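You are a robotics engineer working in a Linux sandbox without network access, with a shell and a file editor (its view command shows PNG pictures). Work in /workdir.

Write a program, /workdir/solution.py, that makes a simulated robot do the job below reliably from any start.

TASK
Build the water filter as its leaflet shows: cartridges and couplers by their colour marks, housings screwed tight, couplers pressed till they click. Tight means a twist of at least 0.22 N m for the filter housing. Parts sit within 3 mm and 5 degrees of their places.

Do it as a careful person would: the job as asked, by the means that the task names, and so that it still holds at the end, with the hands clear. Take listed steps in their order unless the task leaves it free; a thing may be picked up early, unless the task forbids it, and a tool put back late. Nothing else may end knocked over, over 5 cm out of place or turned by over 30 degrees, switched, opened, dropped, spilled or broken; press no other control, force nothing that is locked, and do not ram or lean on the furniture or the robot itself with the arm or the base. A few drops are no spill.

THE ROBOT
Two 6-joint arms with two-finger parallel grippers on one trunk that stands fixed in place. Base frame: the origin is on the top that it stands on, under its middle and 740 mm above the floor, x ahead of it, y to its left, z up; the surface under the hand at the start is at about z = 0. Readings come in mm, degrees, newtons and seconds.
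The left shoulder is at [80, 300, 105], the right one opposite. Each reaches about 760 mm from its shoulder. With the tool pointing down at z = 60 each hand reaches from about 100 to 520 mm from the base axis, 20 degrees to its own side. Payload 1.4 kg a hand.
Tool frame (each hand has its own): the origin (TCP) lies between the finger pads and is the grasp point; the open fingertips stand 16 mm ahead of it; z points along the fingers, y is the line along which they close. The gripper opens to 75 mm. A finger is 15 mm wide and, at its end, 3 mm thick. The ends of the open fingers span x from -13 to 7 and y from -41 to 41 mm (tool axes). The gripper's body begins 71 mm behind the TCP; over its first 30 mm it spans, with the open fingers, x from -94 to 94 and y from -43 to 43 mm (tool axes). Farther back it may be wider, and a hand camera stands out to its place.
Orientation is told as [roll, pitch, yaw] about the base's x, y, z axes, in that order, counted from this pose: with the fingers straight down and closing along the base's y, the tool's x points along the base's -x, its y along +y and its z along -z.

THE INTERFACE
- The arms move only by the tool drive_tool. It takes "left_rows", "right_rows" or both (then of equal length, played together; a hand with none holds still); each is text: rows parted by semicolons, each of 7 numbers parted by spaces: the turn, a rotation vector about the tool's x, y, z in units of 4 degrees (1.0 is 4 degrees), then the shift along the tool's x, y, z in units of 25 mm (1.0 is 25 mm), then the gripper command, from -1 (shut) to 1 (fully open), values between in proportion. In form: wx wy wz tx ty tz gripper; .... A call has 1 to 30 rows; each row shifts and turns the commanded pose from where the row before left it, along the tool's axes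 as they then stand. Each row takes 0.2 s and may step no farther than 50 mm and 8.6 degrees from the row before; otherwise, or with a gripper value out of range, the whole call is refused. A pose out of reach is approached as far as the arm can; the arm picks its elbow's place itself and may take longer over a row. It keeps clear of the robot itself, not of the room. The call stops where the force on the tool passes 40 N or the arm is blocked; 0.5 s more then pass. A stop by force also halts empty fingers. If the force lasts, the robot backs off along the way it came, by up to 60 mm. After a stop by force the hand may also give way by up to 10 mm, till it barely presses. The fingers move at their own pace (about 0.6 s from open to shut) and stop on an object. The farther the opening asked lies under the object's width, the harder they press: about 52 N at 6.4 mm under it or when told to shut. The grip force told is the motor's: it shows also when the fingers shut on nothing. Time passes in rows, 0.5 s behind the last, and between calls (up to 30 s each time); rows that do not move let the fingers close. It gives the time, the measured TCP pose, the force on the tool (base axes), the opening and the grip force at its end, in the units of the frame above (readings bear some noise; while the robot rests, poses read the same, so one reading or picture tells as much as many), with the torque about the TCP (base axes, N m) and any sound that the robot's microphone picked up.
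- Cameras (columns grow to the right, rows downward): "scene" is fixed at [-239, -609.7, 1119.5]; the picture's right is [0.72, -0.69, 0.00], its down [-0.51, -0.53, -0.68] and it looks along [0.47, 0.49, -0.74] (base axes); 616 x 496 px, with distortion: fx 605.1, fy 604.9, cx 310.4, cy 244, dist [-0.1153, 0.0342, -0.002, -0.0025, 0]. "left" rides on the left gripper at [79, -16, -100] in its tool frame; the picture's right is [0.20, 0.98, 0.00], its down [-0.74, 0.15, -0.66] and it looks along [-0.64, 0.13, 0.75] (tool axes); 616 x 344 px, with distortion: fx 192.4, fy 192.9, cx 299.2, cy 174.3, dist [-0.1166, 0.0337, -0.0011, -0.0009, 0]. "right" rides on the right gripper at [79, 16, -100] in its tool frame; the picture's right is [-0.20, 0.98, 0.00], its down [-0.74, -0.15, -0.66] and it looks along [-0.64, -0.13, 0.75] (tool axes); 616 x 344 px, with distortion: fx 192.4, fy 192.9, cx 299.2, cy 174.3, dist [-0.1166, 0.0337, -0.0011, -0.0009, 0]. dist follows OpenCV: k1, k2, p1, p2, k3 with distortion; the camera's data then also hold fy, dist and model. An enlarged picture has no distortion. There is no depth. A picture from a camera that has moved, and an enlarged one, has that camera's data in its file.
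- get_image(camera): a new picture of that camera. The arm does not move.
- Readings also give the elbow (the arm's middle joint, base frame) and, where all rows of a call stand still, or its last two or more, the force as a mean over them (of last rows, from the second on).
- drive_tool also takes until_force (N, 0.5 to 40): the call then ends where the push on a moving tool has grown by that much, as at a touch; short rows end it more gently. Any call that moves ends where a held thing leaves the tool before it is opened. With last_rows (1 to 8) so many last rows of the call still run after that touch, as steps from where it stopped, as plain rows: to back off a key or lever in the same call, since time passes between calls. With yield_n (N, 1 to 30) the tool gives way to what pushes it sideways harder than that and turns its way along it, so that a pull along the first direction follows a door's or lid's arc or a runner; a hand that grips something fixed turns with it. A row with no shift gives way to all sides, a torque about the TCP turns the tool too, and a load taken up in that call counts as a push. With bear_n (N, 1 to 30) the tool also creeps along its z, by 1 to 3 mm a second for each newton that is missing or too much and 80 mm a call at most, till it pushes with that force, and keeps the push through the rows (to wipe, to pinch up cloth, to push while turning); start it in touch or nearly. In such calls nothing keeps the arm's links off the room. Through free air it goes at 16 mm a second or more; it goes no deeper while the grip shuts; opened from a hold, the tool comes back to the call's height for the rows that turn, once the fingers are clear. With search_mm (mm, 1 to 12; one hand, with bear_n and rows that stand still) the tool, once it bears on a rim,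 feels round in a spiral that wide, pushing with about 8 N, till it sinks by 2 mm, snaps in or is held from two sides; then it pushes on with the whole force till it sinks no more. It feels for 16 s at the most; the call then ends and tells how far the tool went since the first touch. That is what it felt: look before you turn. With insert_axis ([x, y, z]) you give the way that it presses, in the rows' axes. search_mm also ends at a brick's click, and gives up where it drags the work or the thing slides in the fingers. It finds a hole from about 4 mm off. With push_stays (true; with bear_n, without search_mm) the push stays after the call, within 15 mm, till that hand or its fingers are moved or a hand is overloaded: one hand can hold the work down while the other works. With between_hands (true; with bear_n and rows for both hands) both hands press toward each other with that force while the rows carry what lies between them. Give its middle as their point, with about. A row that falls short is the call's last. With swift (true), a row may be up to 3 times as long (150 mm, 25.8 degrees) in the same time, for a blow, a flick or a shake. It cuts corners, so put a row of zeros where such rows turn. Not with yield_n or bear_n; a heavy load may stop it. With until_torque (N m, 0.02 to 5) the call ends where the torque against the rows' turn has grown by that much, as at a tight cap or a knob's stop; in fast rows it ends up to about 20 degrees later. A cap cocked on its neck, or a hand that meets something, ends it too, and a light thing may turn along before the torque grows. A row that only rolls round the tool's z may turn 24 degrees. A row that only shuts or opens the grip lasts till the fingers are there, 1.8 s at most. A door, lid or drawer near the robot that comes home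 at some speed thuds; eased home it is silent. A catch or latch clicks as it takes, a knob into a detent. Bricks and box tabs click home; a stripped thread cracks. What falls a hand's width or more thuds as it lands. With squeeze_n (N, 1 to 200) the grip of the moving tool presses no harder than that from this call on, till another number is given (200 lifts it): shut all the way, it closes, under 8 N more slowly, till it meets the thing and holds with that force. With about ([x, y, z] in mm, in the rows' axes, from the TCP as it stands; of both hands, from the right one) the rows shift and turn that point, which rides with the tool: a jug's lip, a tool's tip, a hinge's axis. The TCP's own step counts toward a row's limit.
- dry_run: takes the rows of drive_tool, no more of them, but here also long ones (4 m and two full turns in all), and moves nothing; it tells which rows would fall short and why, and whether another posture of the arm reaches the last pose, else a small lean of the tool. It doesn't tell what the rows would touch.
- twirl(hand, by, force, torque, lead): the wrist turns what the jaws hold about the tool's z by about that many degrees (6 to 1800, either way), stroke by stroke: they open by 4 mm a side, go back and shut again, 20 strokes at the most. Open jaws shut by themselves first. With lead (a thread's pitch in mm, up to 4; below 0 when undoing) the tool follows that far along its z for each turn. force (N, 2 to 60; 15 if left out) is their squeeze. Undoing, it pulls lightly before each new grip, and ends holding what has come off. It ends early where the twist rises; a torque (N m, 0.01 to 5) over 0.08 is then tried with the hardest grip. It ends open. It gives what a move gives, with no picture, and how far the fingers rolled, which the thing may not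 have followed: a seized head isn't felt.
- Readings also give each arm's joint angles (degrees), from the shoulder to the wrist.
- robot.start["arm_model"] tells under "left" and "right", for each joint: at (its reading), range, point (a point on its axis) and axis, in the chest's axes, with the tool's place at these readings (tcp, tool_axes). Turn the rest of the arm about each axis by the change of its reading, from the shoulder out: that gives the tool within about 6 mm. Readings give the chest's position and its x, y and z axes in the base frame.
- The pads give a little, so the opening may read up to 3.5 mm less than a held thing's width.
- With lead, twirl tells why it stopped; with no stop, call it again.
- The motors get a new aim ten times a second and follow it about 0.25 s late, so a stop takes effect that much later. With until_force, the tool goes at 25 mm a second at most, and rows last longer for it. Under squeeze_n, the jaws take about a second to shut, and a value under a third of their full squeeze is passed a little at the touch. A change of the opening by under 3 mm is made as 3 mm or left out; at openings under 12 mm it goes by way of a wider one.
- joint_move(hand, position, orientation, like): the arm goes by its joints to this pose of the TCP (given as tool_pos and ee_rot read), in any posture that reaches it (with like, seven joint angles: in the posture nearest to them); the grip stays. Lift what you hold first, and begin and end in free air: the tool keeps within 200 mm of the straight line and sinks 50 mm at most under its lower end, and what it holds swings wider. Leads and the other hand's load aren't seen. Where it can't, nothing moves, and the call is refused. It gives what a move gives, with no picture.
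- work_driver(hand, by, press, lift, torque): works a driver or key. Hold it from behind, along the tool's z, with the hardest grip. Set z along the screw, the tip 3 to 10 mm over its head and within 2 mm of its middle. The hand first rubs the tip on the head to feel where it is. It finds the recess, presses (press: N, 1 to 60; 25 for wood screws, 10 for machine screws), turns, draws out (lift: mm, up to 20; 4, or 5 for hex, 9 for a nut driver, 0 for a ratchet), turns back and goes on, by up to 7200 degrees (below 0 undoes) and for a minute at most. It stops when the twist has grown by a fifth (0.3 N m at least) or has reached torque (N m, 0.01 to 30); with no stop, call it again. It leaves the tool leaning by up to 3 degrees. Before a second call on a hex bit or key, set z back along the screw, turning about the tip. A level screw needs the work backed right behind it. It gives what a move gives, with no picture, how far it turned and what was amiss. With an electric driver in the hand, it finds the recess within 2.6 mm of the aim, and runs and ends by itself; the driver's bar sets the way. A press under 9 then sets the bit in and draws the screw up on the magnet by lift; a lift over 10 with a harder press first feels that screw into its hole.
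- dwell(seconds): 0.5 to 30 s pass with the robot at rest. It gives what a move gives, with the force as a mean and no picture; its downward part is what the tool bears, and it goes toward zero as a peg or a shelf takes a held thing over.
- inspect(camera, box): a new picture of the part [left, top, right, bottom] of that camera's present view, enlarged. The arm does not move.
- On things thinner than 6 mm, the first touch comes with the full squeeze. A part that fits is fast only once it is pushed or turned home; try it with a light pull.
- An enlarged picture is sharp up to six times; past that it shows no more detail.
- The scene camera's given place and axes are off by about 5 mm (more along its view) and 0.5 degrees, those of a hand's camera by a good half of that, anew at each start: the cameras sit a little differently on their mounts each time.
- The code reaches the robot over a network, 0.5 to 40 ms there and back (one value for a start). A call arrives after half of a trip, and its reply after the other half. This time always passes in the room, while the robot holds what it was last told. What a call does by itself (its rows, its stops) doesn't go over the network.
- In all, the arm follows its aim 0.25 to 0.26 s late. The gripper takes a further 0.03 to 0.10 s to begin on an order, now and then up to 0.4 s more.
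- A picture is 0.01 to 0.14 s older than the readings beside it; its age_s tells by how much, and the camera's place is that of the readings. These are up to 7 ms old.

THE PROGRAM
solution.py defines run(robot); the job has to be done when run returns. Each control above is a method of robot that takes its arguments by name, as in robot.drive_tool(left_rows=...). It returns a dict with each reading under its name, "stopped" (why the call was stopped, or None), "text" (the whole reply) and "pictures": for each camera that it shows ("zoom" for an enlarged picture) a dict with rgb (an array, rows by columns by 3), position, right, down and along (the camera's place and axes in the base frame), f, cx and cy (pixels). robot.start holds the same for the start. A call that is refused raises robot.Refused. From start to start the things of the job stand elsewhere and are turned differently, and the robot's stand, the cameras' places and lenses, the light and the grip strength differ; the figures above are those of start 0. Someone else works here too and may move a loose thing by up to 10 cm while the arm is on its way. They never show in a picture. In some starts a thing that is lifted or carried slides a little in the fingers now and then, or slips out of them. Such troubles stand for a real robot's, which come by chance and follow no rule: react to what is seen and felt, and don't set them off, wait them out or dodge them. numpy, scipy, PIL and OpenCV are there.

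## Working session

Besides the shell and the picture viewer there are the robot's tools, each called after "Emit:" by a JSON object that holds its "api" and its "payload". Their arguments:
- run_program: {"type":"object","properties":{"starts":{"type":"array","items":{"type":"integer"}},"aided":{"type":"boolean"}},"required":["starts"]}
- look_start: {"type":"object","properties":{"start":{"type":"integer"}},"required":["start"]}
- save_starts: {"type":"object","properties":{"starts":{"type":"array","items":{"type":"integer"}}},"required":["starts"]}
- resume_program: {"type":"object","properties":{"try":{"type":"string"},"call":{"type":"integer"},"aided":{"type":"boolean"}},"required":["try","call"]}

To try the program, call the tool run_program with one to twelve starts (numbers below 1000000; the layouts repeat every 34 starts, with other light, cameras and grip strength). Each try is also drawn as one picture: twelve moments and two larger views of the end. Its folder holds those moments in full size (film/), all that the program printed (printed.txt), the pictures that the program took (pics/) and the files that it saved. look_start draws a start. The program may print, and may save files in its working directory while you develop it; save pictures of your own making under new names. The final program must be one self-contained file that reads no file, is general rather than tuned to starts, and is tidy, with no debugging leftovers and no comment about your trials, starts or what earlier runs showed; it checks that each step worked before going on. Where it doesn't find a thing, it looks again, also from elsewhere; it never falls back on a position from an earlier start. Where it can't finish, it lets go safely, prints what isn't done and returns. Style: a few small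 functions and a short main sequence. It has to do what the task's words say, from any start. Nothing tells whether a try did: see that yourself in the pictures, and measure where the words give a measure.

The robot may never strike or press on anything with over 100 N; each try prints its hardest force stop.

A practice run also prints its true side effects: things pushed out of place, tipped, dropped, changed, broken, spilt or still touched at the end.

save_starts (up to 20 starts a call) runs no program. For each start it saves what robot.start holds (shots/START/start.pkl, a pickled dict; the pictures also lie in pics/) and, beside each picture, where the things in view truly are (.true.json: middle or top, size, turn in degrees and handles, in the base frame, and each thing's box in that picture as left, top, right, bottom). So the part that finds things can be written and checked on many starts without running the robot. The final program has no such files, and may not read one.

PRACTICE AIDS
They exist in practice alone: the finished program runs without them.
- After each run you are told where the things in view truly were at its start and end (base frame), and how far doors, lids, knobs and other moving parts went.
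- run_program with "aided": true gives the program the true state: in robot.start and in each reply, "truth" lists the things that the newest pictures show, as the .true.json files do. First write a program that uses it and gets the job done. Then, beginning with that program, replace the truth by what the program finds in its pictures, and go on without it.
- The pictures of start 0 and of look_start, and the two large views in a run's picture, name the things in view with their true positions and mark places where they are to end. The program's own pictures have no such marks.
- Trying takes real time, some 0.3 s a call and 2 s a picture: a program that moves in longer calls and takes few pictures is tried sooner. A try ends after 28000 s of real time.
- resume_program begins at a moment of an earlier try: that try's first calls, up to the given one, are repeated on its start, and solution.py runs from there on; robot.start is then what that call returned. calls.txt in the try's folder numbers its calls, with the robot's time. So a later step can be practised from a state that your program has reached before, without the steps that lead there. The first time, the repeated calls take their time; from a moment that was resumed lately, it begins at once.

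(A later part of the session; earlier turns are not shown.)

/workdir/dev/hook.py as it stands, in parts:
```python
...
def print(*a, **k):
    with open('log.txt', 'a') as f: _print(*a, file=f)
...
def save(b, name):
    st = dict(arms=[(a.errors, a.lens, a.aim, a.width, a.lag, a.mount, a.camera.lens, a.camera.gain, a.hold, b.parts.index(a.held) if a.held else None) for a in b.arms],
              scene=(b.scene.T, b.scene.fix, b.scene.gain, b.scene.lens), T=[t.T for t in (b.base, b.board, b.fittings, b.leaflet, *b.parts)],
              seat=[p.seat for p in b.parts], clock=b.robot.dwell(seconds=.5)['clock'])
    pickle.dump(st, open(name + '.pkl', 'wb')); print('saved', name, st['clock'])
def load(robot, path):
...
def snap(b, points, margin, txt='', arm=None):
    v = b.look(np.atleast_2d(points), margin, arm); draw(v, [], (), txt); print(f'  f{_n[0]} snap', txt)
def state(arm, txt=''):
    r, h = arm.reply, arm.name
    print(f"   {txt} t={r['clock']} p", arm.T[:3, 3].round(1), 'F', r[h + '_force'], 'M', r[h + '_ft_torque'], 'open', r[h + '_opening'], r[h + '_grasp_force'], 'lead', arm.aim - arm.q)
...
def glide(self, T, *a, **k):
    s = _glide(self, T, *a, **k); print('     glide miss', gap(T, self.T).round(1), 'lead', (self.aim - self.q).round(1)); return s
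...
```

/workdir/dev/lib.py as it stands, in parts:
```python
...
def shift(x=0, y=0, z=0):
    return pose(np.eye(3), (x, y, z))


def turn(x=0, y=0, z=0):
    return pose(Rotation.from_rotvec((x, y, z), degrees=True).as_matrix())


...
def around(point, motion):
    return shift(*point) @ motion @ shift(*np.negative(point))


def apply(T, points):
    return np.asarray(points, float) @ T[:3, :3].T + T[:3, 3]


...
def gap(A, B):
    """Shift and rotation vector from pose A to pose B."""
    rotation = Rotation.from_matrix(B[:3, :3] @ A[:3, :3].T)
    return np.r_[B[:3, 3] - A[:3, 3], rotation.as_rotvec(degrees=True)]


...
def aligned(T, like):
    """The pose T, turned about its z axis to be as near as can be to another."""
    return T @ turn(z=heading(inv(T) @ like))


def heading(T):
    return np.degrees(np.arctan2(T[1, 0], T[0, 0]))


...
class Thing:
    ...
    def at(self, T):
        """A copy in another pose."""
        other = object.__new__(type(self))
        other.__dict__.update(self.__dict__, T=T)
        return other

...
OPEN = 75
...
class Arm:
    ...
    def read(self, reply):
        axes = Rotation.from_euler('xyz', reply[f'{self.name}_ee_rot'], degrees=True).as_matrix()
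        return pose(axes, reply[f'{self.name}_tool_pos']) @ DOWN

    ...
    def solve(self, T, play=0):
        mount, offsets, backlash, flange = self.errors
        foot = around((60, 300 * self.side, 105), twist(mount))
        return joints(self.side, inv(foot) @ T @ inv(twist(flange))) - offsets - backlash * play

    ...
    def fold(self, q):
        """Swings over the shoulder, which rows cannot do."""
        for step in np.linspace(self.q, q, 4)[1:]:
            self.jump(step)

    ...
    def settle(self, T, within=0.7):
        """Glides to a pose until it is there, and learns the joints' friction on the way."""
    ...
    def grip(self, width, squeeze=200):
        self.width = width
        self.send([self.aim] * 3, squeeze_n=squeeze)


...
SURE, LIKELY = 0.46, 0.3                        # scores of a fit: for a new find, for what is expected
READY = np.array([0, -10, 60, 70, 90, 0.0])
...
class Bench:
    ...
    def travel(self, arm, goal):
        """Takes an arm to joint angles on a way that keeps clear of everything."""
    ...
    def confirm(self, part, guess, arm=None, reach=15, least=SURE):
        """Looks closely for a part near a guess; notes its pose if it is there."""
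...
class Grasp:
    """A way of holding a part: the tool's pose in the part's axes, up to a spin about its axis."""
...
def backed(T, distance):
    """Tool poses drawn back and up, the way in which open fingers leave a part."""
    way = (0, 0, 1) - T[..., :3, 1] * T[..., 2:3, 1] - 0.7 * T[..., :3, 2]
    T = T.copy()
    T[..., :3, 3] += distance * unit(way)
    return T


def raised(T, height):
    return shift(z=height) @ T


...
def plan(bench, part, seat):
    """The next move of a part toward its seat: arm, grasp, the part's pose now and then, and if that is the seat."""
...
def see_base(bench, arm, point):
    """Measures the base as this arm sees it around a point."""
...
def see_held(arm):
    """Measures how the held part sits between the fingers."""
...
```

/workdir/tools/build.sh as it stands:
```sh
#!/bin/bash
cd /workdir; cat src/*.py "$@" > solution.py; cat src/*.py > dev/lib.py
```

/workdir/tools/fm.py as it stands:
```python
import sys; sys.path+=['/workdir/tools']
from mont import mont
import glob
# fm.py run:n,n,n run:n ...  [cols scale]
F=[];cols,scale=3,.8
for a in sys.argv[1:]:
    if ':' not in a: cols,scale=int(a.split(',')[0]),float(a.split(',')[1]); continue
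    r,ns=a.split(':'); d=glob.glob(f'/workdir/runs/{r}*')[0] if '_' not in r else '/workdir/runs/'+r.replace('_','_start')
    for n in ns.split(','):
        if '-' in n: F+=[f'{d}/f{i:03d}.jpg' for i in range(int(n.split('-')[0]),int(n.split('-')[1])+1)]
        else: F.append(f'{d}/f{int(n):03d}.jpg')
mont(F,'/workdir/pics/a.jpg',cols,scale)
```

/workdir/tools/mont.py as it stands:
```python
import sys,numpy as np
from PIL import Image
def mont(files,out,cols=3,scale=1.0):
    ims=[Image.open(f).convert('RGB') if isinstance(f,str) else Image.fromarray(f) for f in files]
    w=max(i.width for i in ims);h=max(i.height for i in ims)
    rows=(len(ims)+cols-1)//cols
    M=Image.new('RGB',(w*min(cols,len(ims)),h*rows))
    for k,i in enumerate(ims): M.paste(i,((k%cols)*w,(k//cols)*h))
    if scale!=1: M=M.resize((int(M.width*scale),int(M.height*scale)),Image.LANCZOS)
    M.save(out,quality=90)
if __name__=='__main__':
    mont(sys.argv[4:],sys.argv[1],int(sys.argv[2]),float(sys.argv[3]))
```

Emit:
{"api": "resume_program", "payload": {"try": "018_start27", "call": 123}}

```text
start 27: the program ran to its end; ended at 283 s after 24 calls; force stops 0; side effects: none; picture: runs/019_start27/film.png
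truly, at the start (base frame, mm): filter base middle [417.0, 81.0, 38.0], turned 70.0 degrees; seal ring middle [262.0, 194.0, 23.0], turned -91.0 degrees; sediment cartridge middle [344.0, 362.0, 57.0], turned -149.0 degrees; seal ring middle [260.0, 109.0, 23.0], turned -91.0 degrees; carbon cartridge middle [459.0, 439.0, 57.0], turned -69.0 degrees; seal ring middle [258.0, 24.0, 23.0], turned -91.0 degrees; resin cartridge middle [271.0, 330.0, 57.0], turned 52.0 degrees; filter housing middle [470.0, -140.0, 74.0], turned -91.0 degrees; filter housing middle [455.0, -252.0, 38.0], turned -52.0 degrees; filter housing middle [300.0, -137.0, 74.0], turned -91.0 degrees; inlet coupler middle [193.0, -83.0, 22.0], turned 161.0 degrees; outlet coupler middle [217.0, 267.0, 22.0], turned -47.0 degrees; water filter board middle [365.0, 107.0, 12.0], turned -91.0 degrees; water filter leaflet middle [649.0, 110.0, 133.0], turned -90.0 degrees; new impeller middle [239.0, -670.0, 13.0], turned -90.0 degrees
truly, at the end (base frame, mm): filter base middle [417.0, 81.0, 38.0], turned 70.0 degrees; seal ring middle [247.0, 202.0, 20.0], turned -92.0 degrees; sediment cartridge middle [344.0, 362.0, 57.0], turned -149.0 degrees; seal ring middle [260.0, 109.0, 23.0], turned -91.0 degrees; seal ring middle [258.0, 24.0, 23.0], turned -91.0 degrees; resin cartridge middle [271.0, 330.0, 57.0], turned 52.0 degrees; filter housing middle [470.0, -140.0, 74.0], turned -91.0 degrees; filter housing middle [208.0, -499.0, 29.0], turned 48.0 degrees; filter housing middle [300.0, -137.0, 74.0], turned -91.0 degrees; inlet coupler middle [191.0, -87.0, 21.0], turned -108.0 degrees; outlet coupler middle [214.0, 264.0, 21.0], turned -138.0 degrees; water filter board middle [365.0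, 107.0, 12.0], turned -91.0 degrees; water filter leaflet middle [649.0, 110.0, 133.0], turned -90.0 degrees
```

```bash
cd /workdir; cat runs/019_start27/log.txt | cut -c1-230; python tools/fm.py 019_27:2-4,6-8 3,0.8
```

```text
  f1 black ring n1 s0.84 at [277.2 196.4  21.9] moved [0.7 0.2 0.5] lean 0.9
     glide miss [-0.2 -0.4 -0.4  0.1  0.3 -0.1] lead [-0.2  0.5  0.8 -0.9  0.8 -0.1]
   sq1 t=254.4 p [276.4 196.5  28.7] F [-0.1, -1.4, 3.8] M [-0.09, 0.08, 0.05] open 54.8 5.3 lead [-0.02  0.51  0.59 -0.76  0.74 -0.07]
  f2 snap sq1
   ! left 258.6 aim-q [-0.08 -1.14 -1.41  1.57  0.52 -0.32] left joints allow a turn about the tool's z of: [50.0, -200.0] | stopped in row 9 (left hand): the held thing left the tool; the commanded pose is now the measured one
     glide miss [-1.   1.2 -3.8  0.3  0.   0.2] lead [0. 0. 0. 0. 0. 0.]
   up stopped in row 9 (left hand): the held thing left the tool; the commanded pose is now the measured one t=258.6 p [275.4 197.7  44.9] F [-0.5, -0.2, -0.3] M [0.01, -0.03, -0.02] open 27.3 0.1 lead [0. 0. 0. 0. 0. 0.]
  f3 black ring n1 s0.80 at [272.5 196.9  21.7] moved [-4.7  0.5 -0.2] lean 0.6
     glide miss [-0.8  0.6  0.3  0.1  0.1  0.3] lead [ 0.2  0.6  0.8 -1.1 -0.5  0.4]
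   sq4 t=265.0 p [271.5 196.7  29.6] F [1.6, 0.5, 3.8] M [-0.03, 0.09, 0.03] open 55.1 5.4 lead [ 0.13  0.55  0.69 -0.9  -0.59  0.41]
  f4 snap sq4
   ! left 268.2 aim-q [ 0.11 -1.37 -2.14  2.39 -0.62 -0.2 ] left joints allow a turn about the tool's z of: [50.0, -200.0] | stopped in row 7 (left hand): the held thing left the tool; the commanded pose is now the measured one
     glide miss [-1.8  2.1 -7.9  0.3  0.3  0.3] lead [0. 0. 0. 0. 0. 0.]
   up stopped in row 7 (left hand): the held thing left the tool; the commanded pose is now the measured one t=268.2 p [269.7 198.7  41.7] F [0.4, -0.2, -0.8] M [0.02, -0.03, 0.0] open 32.4 0.1 lead [0. 0. 0. 0. 0. 0.]
  f5 black ring n1 s0.19 at [266.9 207.8  29.3] moved [-5.5 10.9  7.6] lean 0.9
     glide miss [-0.1 -0.4  0.7  0.1  0.   0.4] lead [-0.1  0.4  1.1 -1.4 -0.5 -0.5]
   sq1 t=278.3 p [275.9 193.1  25.1] F [0.2, 0.3, 2.2] M [-0.1, -0.02, 0.18] open 30.8 5.4 lead [-0.13  0.45  0.7   0.27 -0.49 -0.53]
  f6 snap sq1
   ! left 281.8 aim-q [ 0.02 -1.55 -1.55  2.34 -0.45 -0.17] left joints allow a turn about the tool's z of: [50.0, -200.0] | stopped in row 7 (left hand): the held thing left the tool; the commanded pose is now the measured one
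     glide miss [ 0.1 -0.2 -6.5  0.   0.1  0.1] lead [0. 0. 0. 0. 0. 0.]
   up stopped in row 7 (left hand): the held thing left the tool; the commanded pose is now the measured one t=281.8 p [276.  192.8  38.6] F [0.7, -1.2, 3.7] M [-0.06, -0.1, -0.01] open 17.8 4.2 lead [0. 0. 0. 0. 0. 0.]Traceback (most recent call last):
  File "/workdir/tools/fm.py", line 12, in <module>
    mont(F,'/workdir/pics/a.jpg',cols,scale)
    ~~~~^^^^^^^^^^^^^^^^^^^^^^^^^^^^^^^^^^^^
  File "/workdir/tools/mont.py", line 4, in mont
    ims=[Image.open(f).convert('RGB') if isinstance(f,str) else Image.fromarray(f) for f in files]
         ~~~~~~~~~~^^^
    fp = builtins.open(filename, "rb")
FileNotFoundError: [Errno 2] No such file or directory: '/workdir/runs/019_start27/f007.jpg'
```

View /workdir/pics/a.jpg

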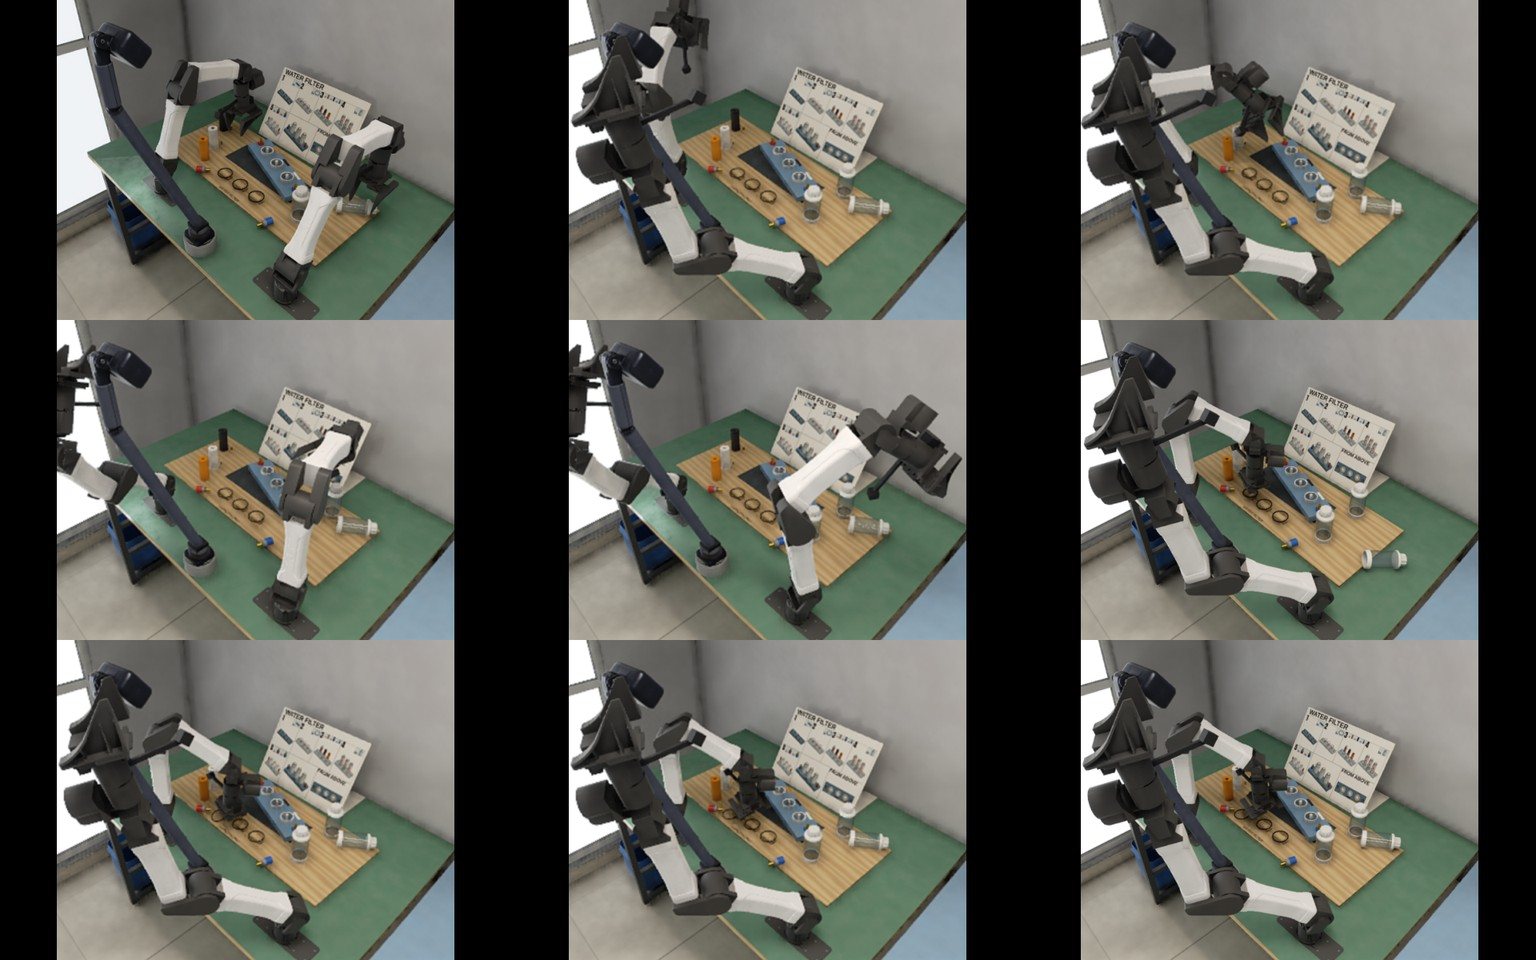

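```bash
cd /workdir; python tools/fm.py 019_27:1-6 3,0.8
```

```text
(no output)
```

View /workdir/pics/a.jpg

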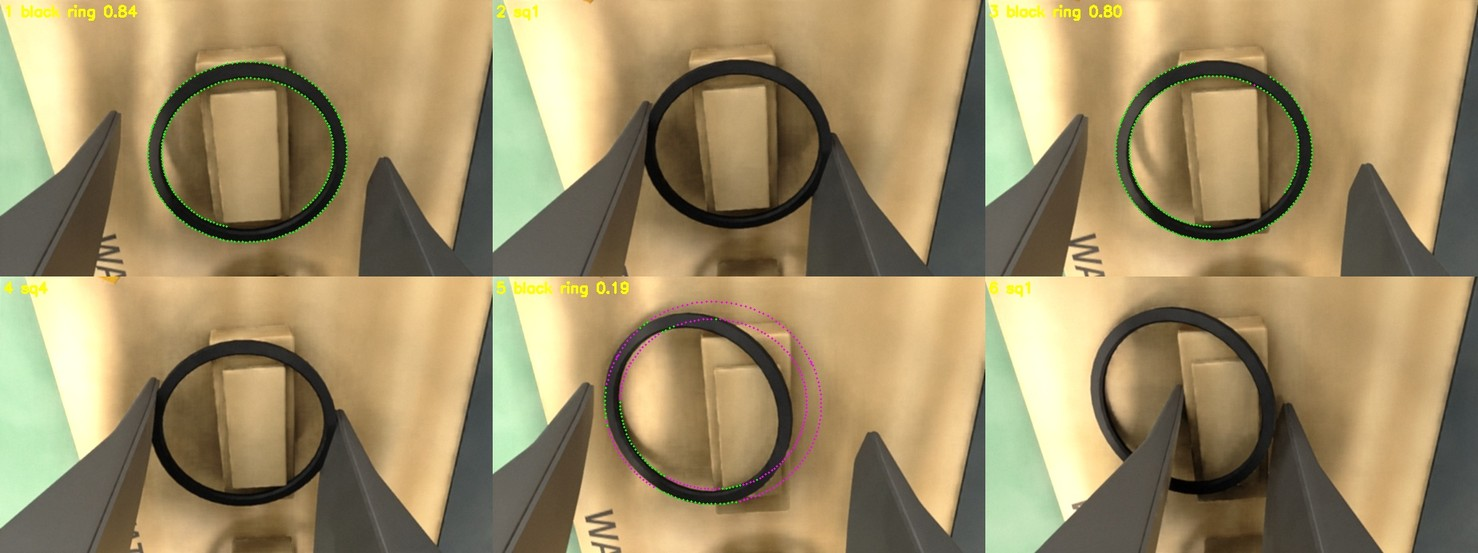

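```bash
cd /workdir; cat >> dev/hook.py <<'EOF'
def truth(b, *names, cam='scene'):
    r = b.robot.get_image(camera=cam)
    for t in r.get('truth', []):
        if any(n in t['name'] for n in names): print('      truth', r['clock'], {k: v for k, v in t.items() if k not in ('box', 'size', 'handles')})
EOF
cat > dev/t3.py <<'EOF'
def run(robot):
    b = load(robot, '/workdir/runs/018_start27/pre.pkl')
    try:
        arm = b.arms[0]
        r = robot.get_image(camera='scene'); print(r['truth'][:2])
        for k, (width, sq) in enumerate(((0, 15), (54, 200), (0, 3))):
            ring = b.parts[k]
            g = Grasp(1.5, 57, 8, 0, -10)
            if k:
                arm.glide(raised(arm.T, 40)); ring.T = aligned(ring.T, b.parts[0].T); arm.glide(raised(ring.T @ g.T, 40))
                b.confirm(ring, ring, arm, 10, LIKELY); arm.settle(raised(ring.T @ g.T, 15), 1.5)
            b.confirm(ring, ring, arm, 10, LIKELY); arm.settle(ring.T @ g.T, 1.5)
            arm.grip(width, sq); state(arm, f'sq{sq}')
            T = arm.T
            for h in (4, 8, 12, 20):
                s = arm.glide(raised(T, h), 3); state(arm, f'up {h} {s}')
                snap(b, arm.T[:3, 3], 45, f'w{width} sq{sq} up {h}', arm)
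                truth(b, 'ring', cam='left')
                if s: break
            if not s: arm.settle(T, 1.5)
            arm.grip(OPEN)
            truth(b, 'housing')
    except Exception: print(traceback.format_exc())
EOF
tools/build.sh dev/hook.py dev/t3.py
```

```text
(no output)
```

Emit:
{"api": "resume_program", "payload": {"try": "018_start27", "call": 123, "aided": true}}

```text
start 27: the program ran to its end; ended at 257 s after 9 calls; force stops 0; side effects: filter ring0 is still touched; picture: runs/020_start27/film.png
truly, at the start (base frame, mm): filter base middle [417.0, 81.0, 38.0], turned 70.0 degrees; seal ring middle [262.0, 194.0, 23.0], turned -91.0 degrees; sediment cartridge middle [344.0, 362.0, 57.0], turned -149.0 degrees; seal ring middle [260.0, 109.0, 23.0], turned -91.0 degrees; carbon cartridge middle [459.0, 439.0, 57.0], turned -69.0 degrees; seal ring middle [258.0, 24.0, 23.0], turned -91.0 degrees; resin cartridge middle [271.0, 330.0, 57.0], turned 52.0 degrees; filter housing middle [470.0, -140.0, 74.0], turned -91.0 degrees; filter housing middle [455.0, -252.0, 38.0], turned -52.0 degrees; filter housing middle [300.0, -137.0, 74.0], turned -91.0 degrees; inlet coupler middle [193.0, -83.0, 22.0], turned 161.0 degrees; outlet coupler middle [217.0, 267.0, 22.0], turned -47.0 degrees; water filter board middle [365.0, 107.0, 12.0], turned -91.0 degrees; water filter leaflet middle [649.0, 110.0, 133.0], turned -90.0 degrees; new impeller middle [239.0, -670.0, 13.0], turned -90.0 degrees
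truly, at the end (base frame, mm): filter base middle [417.0, 81.0, 38.0], turned 70.0 degrees; seal ring middle [260.0, 196.0, 23.0], turned -91.0 degrees; sediment cartridge middle [344.0, 362.0, 57.0], turned -149.0 degrees; seal ring middle [260.0, 109.0, 23.0], turned -91.0 degrees; seal ring middle [258.0, 24.0, 23.0], turned -91.0 degrees; resin cartridge middle [271.0, 330.0, 57.0], turned 52.0 degrees; filter housing middle [470.0, -140.0, 74.0], turned -91.0 degrees; filter housing middle [267.0, -432.0, 29.0], turned -132.0 degrees; filter housing middle [300.0, -137.0, 74.0], turned -91.0 degrees; inlet coupler middle [194.0, -78.0, 21.0], turned 72.0 degrees; outlet coupler middle [221.0, 270.0, 21.0], turned 42.0 degrees; water filter board middle [365.0, 107.0, 12.0], turned -91.0 degrees; water filter leaflet middle [649.0, 110.0, 133.0], turned -90.0 degrees
```

```bash
cd /workdir; grep -v "glide miss" runs/020_start27/log.txt | cut -c1-200; ls runs/020_start27
```

```text
[{'name': 'filter base', 'centre': [417.0, 81.0, 38.0], 'size': [336.0, 96.0, 54.0], 'yaw': 70.0, 'tilt': 0, 'foot_top_z': [11.0, 65.0]}, {'name': 'seal ring', 'centre': [262.0, 194.0, 23.0], 'size': 
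  f1 black ring n1 s0.84 at [277.  196.5  21.9] moved [0.6 0.4 0.5] lean 0.9
   sq15 t=254.5 p [275.9 195.5  28.8] F [-0.1, -0.1, 4.2] M [-0.12, 0.04, 0.04] open 54.8 15.3 lead [ 0.17  0.5   0.63 -0.76  0.73 -0.09]
   up 4 None t=256.3 p [273.9 196.7  31.3] F [0.3, 1.1, -3.8] M [-0.14, -0.01, -0.05] open 54.0 20.1 lead [ 0.06 -0.93 -1.    0.9   0.71  0.39]
  f2 snap w0 sq15 up 4
Traceback (most recent call last):
  File "solution.py", line 1210, in run
    truth(b, 'ring', cam='left')
    ~~~~~^^^^^^^^^^^^^^^^^^^^^^^
  File "solution.py", line 1192, in truth
    if any(n in t['name'] for n in names): print('      truth', r['clock'], {k: v for k, v in t.items() if k not in ('box', 'size', 'handles')})
                                                                ~^^^^^^^^^
KeyError: 'clock'

calls.txt
f001.jpg
f002.jpg
film
film.png
log.txt
pics
printed.txt
solution.py
```

```bash
cd /workdir; python - <<'EOF'
s=open('dev/hook.py').read()
s=s.replace("print('      truth', r['clock'], {k: v for k, v in t.items() if k not in ('box', 'size', 'handles')})","print('      truth', t['name'], t['centre'], 'yaw', t.get('yaw'), 'tilt', t.get('tilt'), t.get('foot_top_z'))")
open('dev/hook.py','w').write(s)
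EOF
cat > dev/t3.py <<'EOF'
def run(robot):
    b = load(robot, '/workdir/runs/016_start27/cal.pkl')
    def tr(txt):
        r = robot.get_image(camera='scene'); print(txt, robot.dwell(seconds=.5)['clock'], [t['centre'] for t in r['truth'] if 'coupler' in t['name'] or ('housing' in t['name'] and t['centre'][2] < 50)])
    try:
        tr('start'); robot.dwell(seconds=20); tr('20 s')
        ring = b.parts[0]; seat = shift(85, 0, 0)
        arm, g, A, B, last = plan(b, ring, b.base.T @ raised(seat, 4))
        ring.T, arm.width = A, g.opening
        arm.fold(np.r_[arm.q[0], READY[1:]]); tr('unfolded'); robot.dwell(seconds=10); tr('10 s')
        b.travel(arm, arm.solve(backed(A @ g.T, 60))); tr('above'); robot.dwell(seconds=10); tr('10 s')
        b.confirm(ring, ring, arm, 10, LIKELY); arm.settle(backed(ring.T @ g.T, 20), 1.5); tr('near'); robot.dwell(seconds=10); tr('10 s')
        for k, (width, sq) in enumerate(((0, 15), (54, 200), (0, 3))):
            ring = b.parts[k]
            g = Grasp(1.5, 57, 8, 0, -10)
            if k:
                arm.glide(raised(arm.T, 40)); ring.T = aligned(ring.T, b.parts[0].T); arm.glide(raised(ring.T @ g.T, 40))
                b.confirm(ring, ring, arm, 10, LIKELY); arm.settle(raised(ring.T @ g.T, 15), 1.5)
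            b.confirm(ring, ring, arm, 10, LIKELY); arm.settle(ring.T @ g.T, 1.5)
            arm.grip(width, sq); state(arm, f'sq{sq}')
            T = arm.T
            for h in (4, 8, 12, 20):
                s = arm.glide(raised(T, h), 3); state(arm, f'up {h} {s}')
                snap(b, arm.T[:3, 3], 45, f'w{width} sq{sq} up {h}', arm)
                if s: break
            if not s: arm.settle(T, 1.5)
            arm.grip(OPEN)
            tr('ring done')
    except Exception: print(traceback.format_exc())
EOF
tools/build.sh dev/hook.py dev/t3.py
```

```text
(no output)
```

Emit:
{"api": "resume_program", "payload": {"try": "016_start27", "call": 107, "aided": true}}

```text
start 27: the program ran to its end; ended at 369 s after 88 calls; force stops 0; side effects: none; picture: runs/021_start27/film.png
truly, at the start (base frame, mm): filter base middle [417.0, 81.0, 38.0], turned 70.0 degrees; seal ring middle [262.0, 194.0, 23.0], turned -91.0 degrees; sediment cartridge middle [344.0, 362.0, 57.0], turned -149.0 degrees; seal ring middle [260.0, 109.0, 23.0], turned -91.0 degrees; carbon cartridge middle [459.0, 439.0, 57.0], turned -69.0 degrees; seal ring middle [258.0, 24.0, 23.0], turned -91.0 degrees; resin cartridge middle [271.0, 330.0, 57.0], turned 52.0 degrees; filter housing middle [470.0, -140.0, 74.0], turned -91.0 degrees; filter housing middle [455.0, -252.0, 38.0], turned -52.0 degrees; filter housing middle [300.0, -137.0, 74.0], turned -91.0 degrees; inlet coupler middle [193.0, -83.0, 22.0], turned 161.0 degrees; outlet coupler middle [217.0, 267.0, 22.0], turned -47.0 degrees; water filter board middle [365.0, 107.0, 12.0], turned -91.0 degrees; water filter leaflet middle [649.0, 110.0, 133.0], turned -90.0 degrees; new impeller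 middle [239.0, -670.0, 13.0], turned -90.0 degrees
truly, at the end (base frame, mm): filter base middle [417.0, 81.0, 38.0], turned 70.0 degrees; seal ring middle [264.0, 194.0, 23.0], turned -90.0 degrees; sediment cartridge middle [344.0, 362.0, 57.0], turned -149.0 degrees; seal ring middle [259.0, 110.0, 23.0], turned -91.0 degrees; seal ring middle [258.0, 25.0, 23.0], turned -92.0 degrees; resin cartridge middle [271.0, 330.0, 57.0], turned 52.0 degrees; filter housing middle [470.0, -140.0, 74.0], turned -91.0 degrees; filter housing middle [477.0, -236.0, 37.0], turned 36.0 degrees; filter housing middle [300.0, -137.0, 74.0], turned -91.0 degrees; inlet coupler middle [194.0, -78.0, 21.0], turned 72.0 degrees; outlet coupler middle [221.0, 270.0, 21.0], turned 42.0 degrees; water filter board middle [365.0, 107.0, 12.0], turned -91.0 degrees; water filter leaflet middle [649.0, 110.0, 133.0], turned -90.0 degrees
```

```bash
cd /workdir; grep -v "glide miss" runs/021_start27/log.txt | cut -c1-200
```

```text
start 228.2 [[455.0, -252.0, 38.0], [193.0, -83.0, 22.0], [217.0, 267.0, 22.0]]
20 s 249.8 [[455.0, -252.0, 38.0], [193.0, -83.0, 22.0], [217.0, 267.0, 22.0]]
unfolded 253.6 [[455.0, -252.0, 38.0], [193.0, -83.0, 22.0], [217.0, 267.0, 22.0]]
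10 s 265.2 [[455.0, -252.0, 38.0], [193.0, -83.0, 22.0], [217.0, 267.0, 22.0]]
above 274.4 [[455.0, -252.0, 38.0], [193.0, -83.0, 22.0], [217.0, 267.0, 22.0]]
10 s 286.0 [[455.0, -252.0, 38.0], [193.0, -83.0, 22.0], [217.0, 267.0, 22.0]]
  f1 black ring n1 s0.86 at [276.9 196.5  22. ] moved [ 3.1  7.7 -4.1] lean 1.0
near 293.6 [[455.0, -252.0, 38.0], [193.0, -83.0, 22.0], [217.0, 267.0, 22.0]]
10 s 305.2 [[455.0, -252.0, 38.0], [193.0, -83.0, 22.0], [217.0, 267.0, 22.0]]
  f2 black ring n1 s0.85 at [277.5 197.1  22.1] moved [0.6 0.6 0.1] lean 1.0
   sq15 t=311.8 p [278.2 197.3  30. ] F [-3.6, 2.3, -0.4] M [0.02, 0.13, -0.05] open 54.8 16.2 lead [-0.31  0.62 -0.87 -0.75  0.64  0.46]
   up 4 None t=313.9 p [278.6 197.2  35.4] F [-1.2, -0.1, -3.7] M [-0.13, -0.02, 0.0] open 53.7 20.8 lead [-0.23 -0.73 -0.86  0.68  0.64  0.48]
  f3 snap w0 sq15 up 4
   up 8 None t=316.8 p [278.4 197.2  38.1] F [0.3, -0.5, -2.9] M [-0.08, -0.03, -0.06] open 54.0 20.3 lead [-0.23 -0.69 -0.85  0.76  0.65  0.34]
  f4 snap w0 sq15 up 8
   ! left 319.6 aim-q [-0.18 -0.96 -1.01  1.03  0.66 -0.5 ] left joints allow a turn about the tool's z of: [50.0, -200.0] | stopped in row 4 (left hand): the held thing left the tool; the commanded p
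   up 12 stopped in row 4 (left hand): the held thing left the tool; the commanded pose is now the measured one t=319.6 p [278.7 197.   41.8] F [0.4, -0.1, -1.3] M [-0.01, -0.03, -0.01] open 34.0 0.0 
  f5 snap w0 sq15 up 12
ring done 323.3 [[477.0, -236.0, 37.0], [194.0, -78.0, 21.0], [221.0, 270.0, 21.0]]
  f6 black ring n1 s0.82 at [271.3 109.9  21.4] moved [-0.1  5.6 -4.3] lean 0.5
  f7 black ring n1 s0.81 at [272.  109.8  20.8] moved [ 0.7 -0.1 -0.6] lean 0.3
   sq200 t=336.4 p [271.5 110.2  27.7] F [2.5, -4.0, -0.2] M [-0.02, -0.14, -0.08] open 54.8 7.2 lead [-0.13 -1.35  0.76  0.66 -0.67  0.27]
   ! left 337.7 aim-q [-0.09 -1.24 -1.25  1.07 -0.52 -0.55] left joints allow a turn about the tool's z of: [60.0, -180.0] | stopped in row 4 (left hand): the held thing left the tool; the commanded p
   up 4 stopped in row 4 (left hand): the held thing left the tool; the commanded pose is now the measured one t=337.7 p [271.  110.4  30.5] F [-0.2, -1.2, -0.2] M [-0.04, -0.19, 0.0] open 54.3 4.3 le
  f8 snap w54 sq200 up 4
ring done 341.1 [[477.0, -236.0, 37.0], [194.0, -78.0, 21.0], [221.0, 270.0, 21.0]]
  f9 black ring n1 s0.82 at [268.2  24.7  21.3] moved [-0.5  5.5 -4.6] lean 0.5
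  f10 black ring n1 s0.80 at [269.3  25.8  21.1] moved [ 1.1  1.  -0.2] lean 0.3
   sq3 t=354.6 p [268.4  25.9  26.8] F [-1.5, 0.3, 2.3] M [-0.01, -0.14, 0.03] open 54.8 5.3 lead [-0.24  0.95  0.29 -0.44 -0.5  -0.38]
   up 4 None t=356.6 p [268.5  26.   30.2] F [0.5, -1.9, -3.2] M [-0.03, -0.1, 0.01] open 54.0 31.7 lead [-0.16 -1.47 -0.86  0.73 -0.45 -0.33]
  f11 snap w0 sq3 up 4
   up 8 None t=359.7 p [269.9  26.6  34. ] F [-0.2, -0.9, -3.8] M [-0.14, 0.07, -0.08] open 53.7 9.0 lead [-0.27 -1.51 -0.97  0.88  0.68  0.41]
  f12 snap w0 sq3 up 8
   up 12 None t=362.9 p [269.5  25.9  38.6] F [0.6, -1.9, -3.0] M [-0.03, -0.12, 0.04] open 54.3 7.7 lead [-0.23 -1.52 -0.71  0.63 -0.65 -0.53]
  f13 snap w0 sq3 up 12
   ! left 365.7 aim-q [-0.02 -1.51 -1.38  1.44 -0.74  0.45] left joints allow a turn about the tool's z of: [70.0, -170.0] | stopped in row 5 (left hand): the held thing left the tool; the commanded p
   up 20 stopped in row 5 (left hand): the held thing left the tool; the commanded pose is now the measured one t=365.7 p [268.3  25.4  43.6] F [0.2, 0.2, 0.1] M [-0.01, 0.01, 0.03] open 40.2 0.1 lead
  f14 snap w0 sq3 up 20
ring done 369.4 [[477.0, -236.0, 37.0], [194.0, -78.0, 21.0], [221.0, 270.0, 21.0]]
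```

```bash
cd /workdir; python tools/fm.py 021_27:3-5,8,11-14 3,0.8
```

```text
(no output)
```

View /workdir/pics/a.jpg

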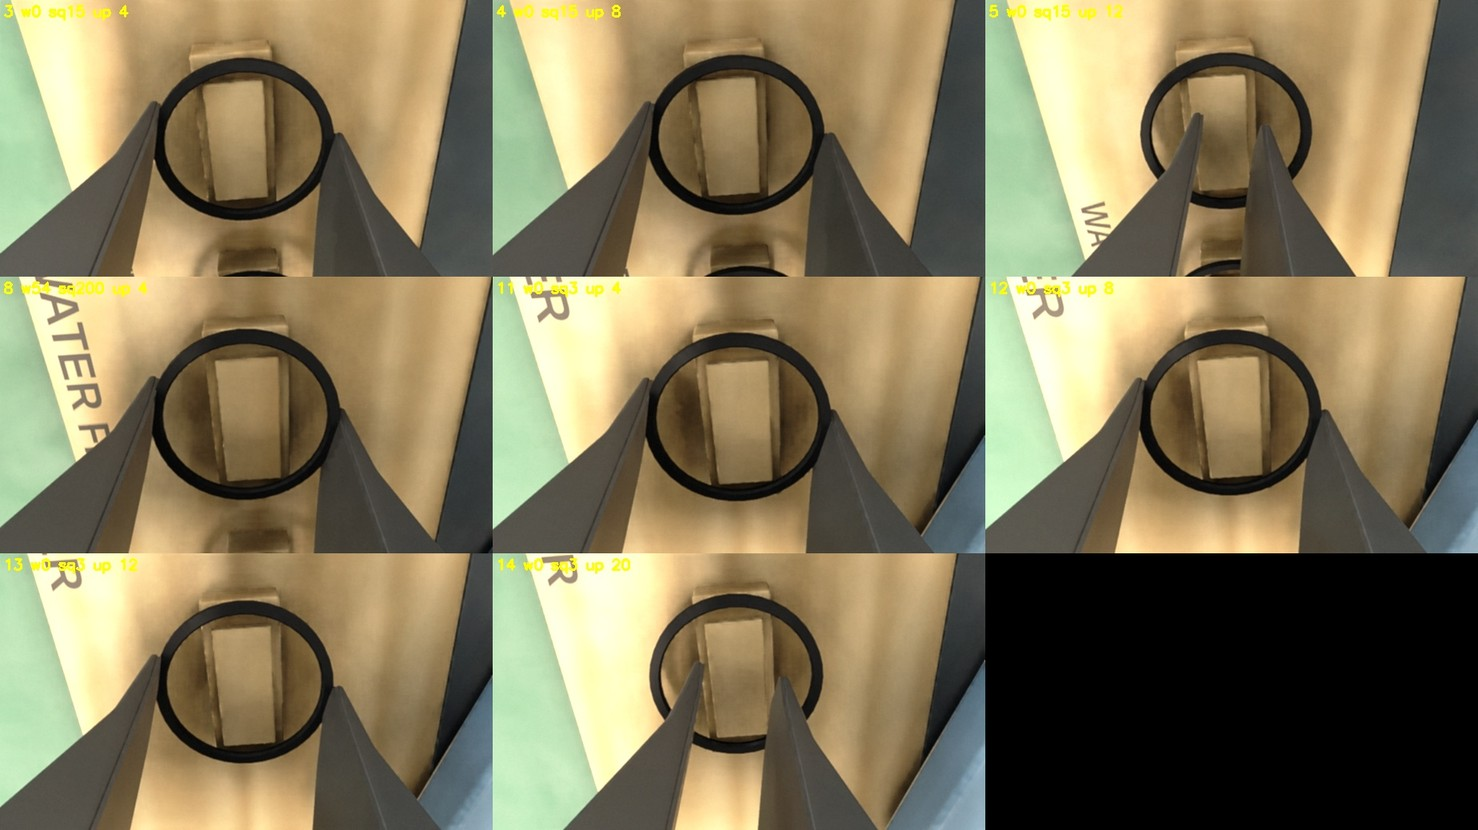

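```bash
cd /workdir
cat > dev/t3.py <<'EOF'
def run(robot):
    b = load(robot, '/workdir/runs/018_start27/pre.pkl')
    try:
        arm = b.arms[0]; ring = b.parts[0]
        G = Grasp(1.5, 57, 12, 0, -10).T @ shift(0, 26.75, 0)
        arm.glide(raised(arm.T, 25)); arm.grip(14)
        ring.T = ring.T @ turn(z=-90 - heading(ring.T))
        for h in (15, 0):
            b.confirm(ring, ring, arm, 10, LIKELY); arm.settle(raised(ring.T @ G, h), 1)
        snap(b, ring.centre, 45, 'before', arm)
        arm.grip(0, 10); state(arm, 'shut'); arm.held, arm.hold = ring, inv(arm.T) @ ring.T
        see_held(arm)
        s = arm.glide(raised(arm.T, 40)); state(arm, f'up {s}')
        see_held(arm)
        robot.dwell(seconds=10); see_held(arm); truth(b, 'ring')
        save(b, 'held')
    except Exception: print(traceback.format_exc())
EOF
tools/build.sh dev/hook.py dev/t3.py
```

```text
(no output)
```

Emit:
{"api": "resume_program", "payload": {"try": "018_start27", "call": 123, "aided": true}}

```text
start 27: the program ran to its end; ended at 280 s after 22 calls; force stops 0; side effects: filter ring0 is still touched; picture: runs/022_start27/film.png
truly, at the start (base frame, mm): filter base middle [417.0, 81.0, 38.0], turned 70.0 degrees; seal ring middle [262.0, 194.0, 23.0], turned -91.0 degrees; sediment cartridge middle [344.0, 362.0, 57.0], turned -149.0 degrees; seal ring middle [260.0, 109.0, 23.0], turned -91.0 degrees; carbon cartridge middle [459.0, 439.0, 57.0], turned -69.0 degrees; seal ring middle [258.0, 24.0, 23.0], turned -91.0 degrees; resin cartridge middle [271.0, 330.0, 57.0], turned 52.0 degrees; filter housing middle [470.0, -140.0, 74.0], turned -91.0 degrees; filter housing middle [455.0, -252.0, 38.0], turned -52.0 degrees;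 filter housing middle [300.0, -137.0, 74.0], turned -91.0 degrees; inlet coupler middle [193.0, -83.0, 22.0], turned 161.0 degrees; outlet coupler middle [217.0, 267.0, 22.0], turned -47.0 degrees; water filter board middle [365.0, 107.0, 12.0], turned -91.0 degrees; water filter leaflet middle [649.0, 110.0, 133.0], turned -90.0 degrees; new impeller middle [239.0, -670.0, 13.0], turned -90.0 degrees
truly, at the end (base frame, mm): filter base middle [417.0, 81.0, 38.0], turned 70.0 degrees; seal ring middle [263.0, 193.0, 62.0], turned -90.0 degrees; sediment cartridge middle [344.0, 362.0, 57.0], turned -149.0 degrees; seal ring middle [260.0, 109.0, 23.0], turned -91.0 degrees; carbon cartridge middle [459.0, 439.0, 57.0], turned -69.0 degrees; seal ring middle [258.0, 24.0, 23.0], turned -91.0 degrees; resin cartridge middle [271.0, 330.0, 57.0], turned 52.0 degrees; filter housing middle [470.0, -140.0, 74.0], turned -91.0 degrees; filter housing middle [223.0, -479.0, 27.0], turned 50.0 degrees; filter housing middle [300.0, -137.0, 74.0], turned -91.0 degrees; inlet coupler middle [191.0, -87.0, 21.0], turned -108.0 degrees; outlet coupler middle [221.0, 270.0, 21.0], turned 42.0 degrees; water filter board middle [365.0, 107.0, 12.0], turned -91.0 degrees; water filter leaflet middle [649.0, 110.0, 133.0], turned -90.0 degrees
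```

```bash
cd /workdir; cat runs/022_start27/log.txt | cut -c1-200; python tools/fm.py 022_27:1-6 3,0.8
```

```text
     glide miss [-2.7  1.8 -2.   0.4  0.4 -0. ] lead [-0.1 -0.8 -1.3  0.9  0.7 -0. ]
  f1 black ring n1 s0.79 at [277.  196.2  21.9] moved [0.5 0.1 0.5] lean 0.8
     glide miss [-2.8  0.  -0.5  0.4  0.2 -0.3] lead [-0.5  1.  -1.1  0.8 -0.7  0.6]
     glide miss [ 0.5  0.3 -0.5  0.1  0.1  0.2] lead [-0.4  0.7 -1.  -0.7 -0.8 -0.1]
  f2 black ring n1 s0.76 at [276.  195.9  21.4] moved [-1.  -0.3 -0.5] lean 0.2
     glide miss [-0.6  0.5  0.8  0.  -0.3  0.2] lead [-0.5  1.   0.3 -0.6 -1.  -0.3]
  f3 snap before
   shut t=262.9 p [301.7 194.7  33.6] F [-0.2, -1.2, 3.2] M [0.1, 0.02, -0.01] open 4.1 12.2 lead [-0.39  0.93  0.4  -0.62 -0.56 -0.24]
  f4 held black ring s0.71 change [-0.79  0.05 -0.3   1.07 -0.17  0.18]
     glide miss [-0.2  0.  -2.   0.1  0.3  0.1] lead [-0.3 -1.2 -1.   0.9 -0.5  0. ]
   up None t=265.9 p [301.5 194.7  71.6] F [-1.2, -1.0, -4.6] M [-0.05, -0.14, -0.06] open 4.3 12.4 lead [-0.32 -1.24 -1.04  0.9  -0.46  0.01]
  f5 held black ring s0.70 change [ 0.07 -0.14 -0.12  0.07 -0.11  0.01]
  f6 held black ring s0.72 change [ 0.31  0.22  0.18 -0.05  0.03 -0.01]
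      truth seal ring [263.0, 193.0, 62.0] yaw -90.0 tilt 1 [60.0, 64.0]
      truth seal ring [260.0, 109.0, 23.0] yaw -91.0 tilt 0 [21.0, 24.0]
      truth seal ring [258.0, 24.0, 23.0] yaw -91.0 tilt 0 [21.0, 24.0]
saved held 279.8
```

View /workdir/pics/a.jpg

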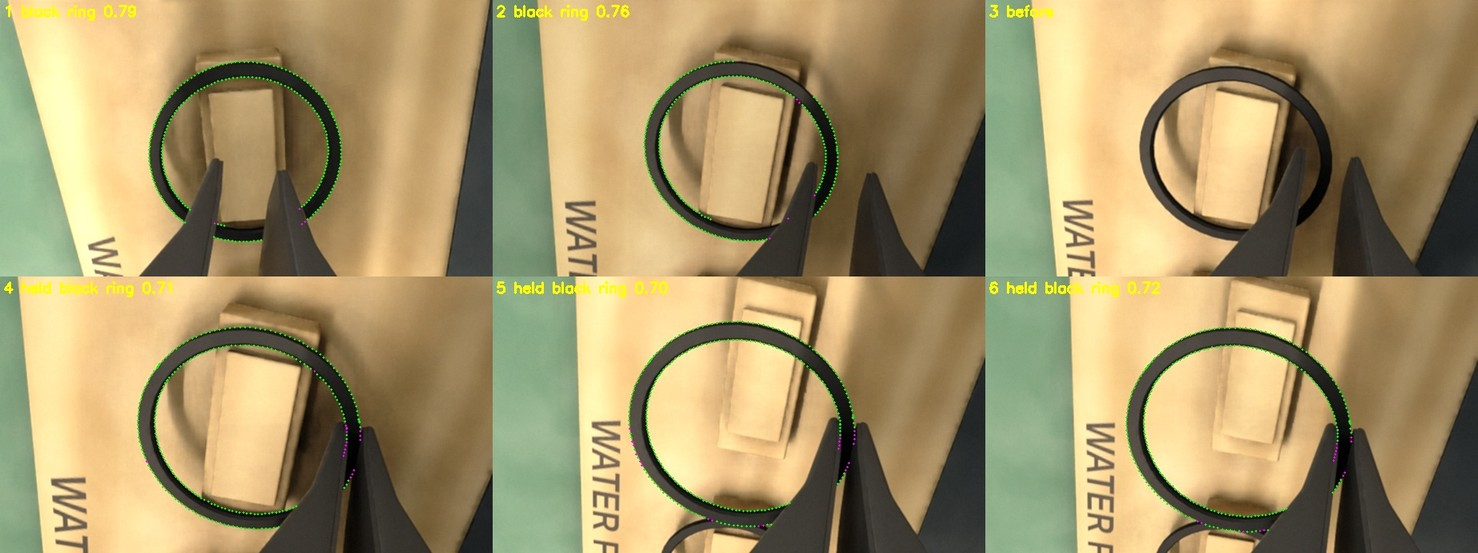

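```bash
cd /workdir; grep -n "279.8" runs/022_start27/calls.txt; cat > dev/t3.py <<'EOF'
def run(robot):
    b = load(robot, '/workdir/runs/022_start27/held.pkl')
    try:
        arm = b.arms[0]; ring = b.parts[0]
        spin = inv(b.base.T) @ (arm.T @ arm.hold); spin = turn(z=heading(spin))
        def target(h, out=0):
            T = b.base.T @ shift(85, 0, 0) @ spin @ shift(0, -out, 12 + 2.5 + h) @ around((0, 26.75, 0), turn(x=8))
            return T @ inv(arm.hold)
        b.travel(arm, arm.solve(target(30)))
        for h, out in ((10, 2), (6, 2)):
            see_base(b, arm, apply(b.base.T, (85, 0, 0))); see_held(arm)
            arm.settle(target(h, out)); state(arm)
        see_base(b, arm, apply(b.base.T, (85, 0, 0)))
        arm.settle(target(1, 2)); state(arm)
        snap(b, apply(b.base.T, (85, 0, 10)), 40, 'low', arm)
        arm.settle(target(0.5, -0.5)); state(arm)
        snap(b, apply(b.base.T, (85, 0, 10)), 40, 'back', arm); see_held(arm)
        arm.grip(14); arm.held = None
        snap(b, apply(b.base.T, (85, 0, 10)), 40, 'open', arm)
        arm.glide(raised(arm.T, 40)); b.confirm(ring, ring.at(b.base.T @ shift(85)), arm, 10, LIKELY); print(gap(b.base.T @ shift(85), ring.T))
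        truth(b, 'ring'); save(b, 'one')
    except Exception: print(traceback.format_exc())
EOF
tools/build.sh dev/hook.py dev/t3.py
```

```text
145:145 279.8 s dwell
```

Emit:
{"api": "resume_program", "payload": {"try": "022_start27", "call": 145, "aided": true}}

```text
start 27: the program ran to its end; ended at 317 s after 40 calls; force stops 0; side effects: none; picture: runs/023_start27/film.png
truly, at the start (base frame, mm): filter base middle [417.0, 81.0, 38.0], turned 70.0 degrees; seal ring middle [262.0, 194.0, 23.0], turned -91.0 degrees; sediment cartridge middle [344.0, 362.0, 57.0], turned -149.0 degrees; seal ring middle [260.0, 109.0, 23.0], turned -91.0 degrees; carbon cartridge middle [459.0, 439.0, 57.0], turned -69.0 degrees; seal ring middle [258.0, 24.0, 23.0], turned -91.0 degrees; resin cartridge middle [271.0, 330.0, 57.0], turned 52.0 degrees; filter housing middle [470.0, -140.0, 74.0], turned -91.0 degrees; filter housing middle [455.0, -252.0, 38.0], turned -52.0 degrees; filter housing middle [300.0, -137.0, 74.0], turned -91.0 degrees; inlet coupler middle [193.0, -83.0, 22.0], turned 161.0 degrees; outlet coupler middle [217.0, 267.0, 22.0], turned -47.0 degrees; water filter board middle [365.0, 107.0, 12.0], turned -91.0 degrees; water filter leaflet middle [649.0, 110.0, 133.0], turned -90.0 degrees; new impeller middle [239.0, -670.0, 13.0], turned -90.0 degrees
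truly, at the end (base frame, mm): filter base middle [417.0, 81.0, 38.0], turned 70.0 degrees; seal ring middle [446.0, 161.0, 43.0], turned -91.0 degrees; sediment cartridge middle [344.0, 362.0, 57.0], turned -149.0 degrees; seal ring middle [260.0, 109.0, 23.0], turned -91.0 degrees; carbon cartridge middle [459.0, 439.0, 57.0], turned -69.0 degrees; seal ring middle [258.0, 24.0, 23.0], turned -91.0 degrees; resin cartridge middle [271.0, 330.0, 57.0], turned 52.0 degrees; filter housing middle [470.0, -140.0, 74.0], turned -91.0 degrees; filter housing middle [223.0, -479.0, 27.0], turned 50.0 degrees; filter housing middle [300.0, -137.0, 74.0], turned -91.0 degrees; inlet coupler middle [191.0, -87.0, 21.0], turned -108.0 degrees; outlet coupler middle [221.0, 270.0, 21.0], turned 42.0 degrees; water filter board middle [365.0, 107.0, 12.0], turned -91.0 degrees; water filter leaflet middle [649.0, 110.0, 133.0], turned -90.0 degrees
```

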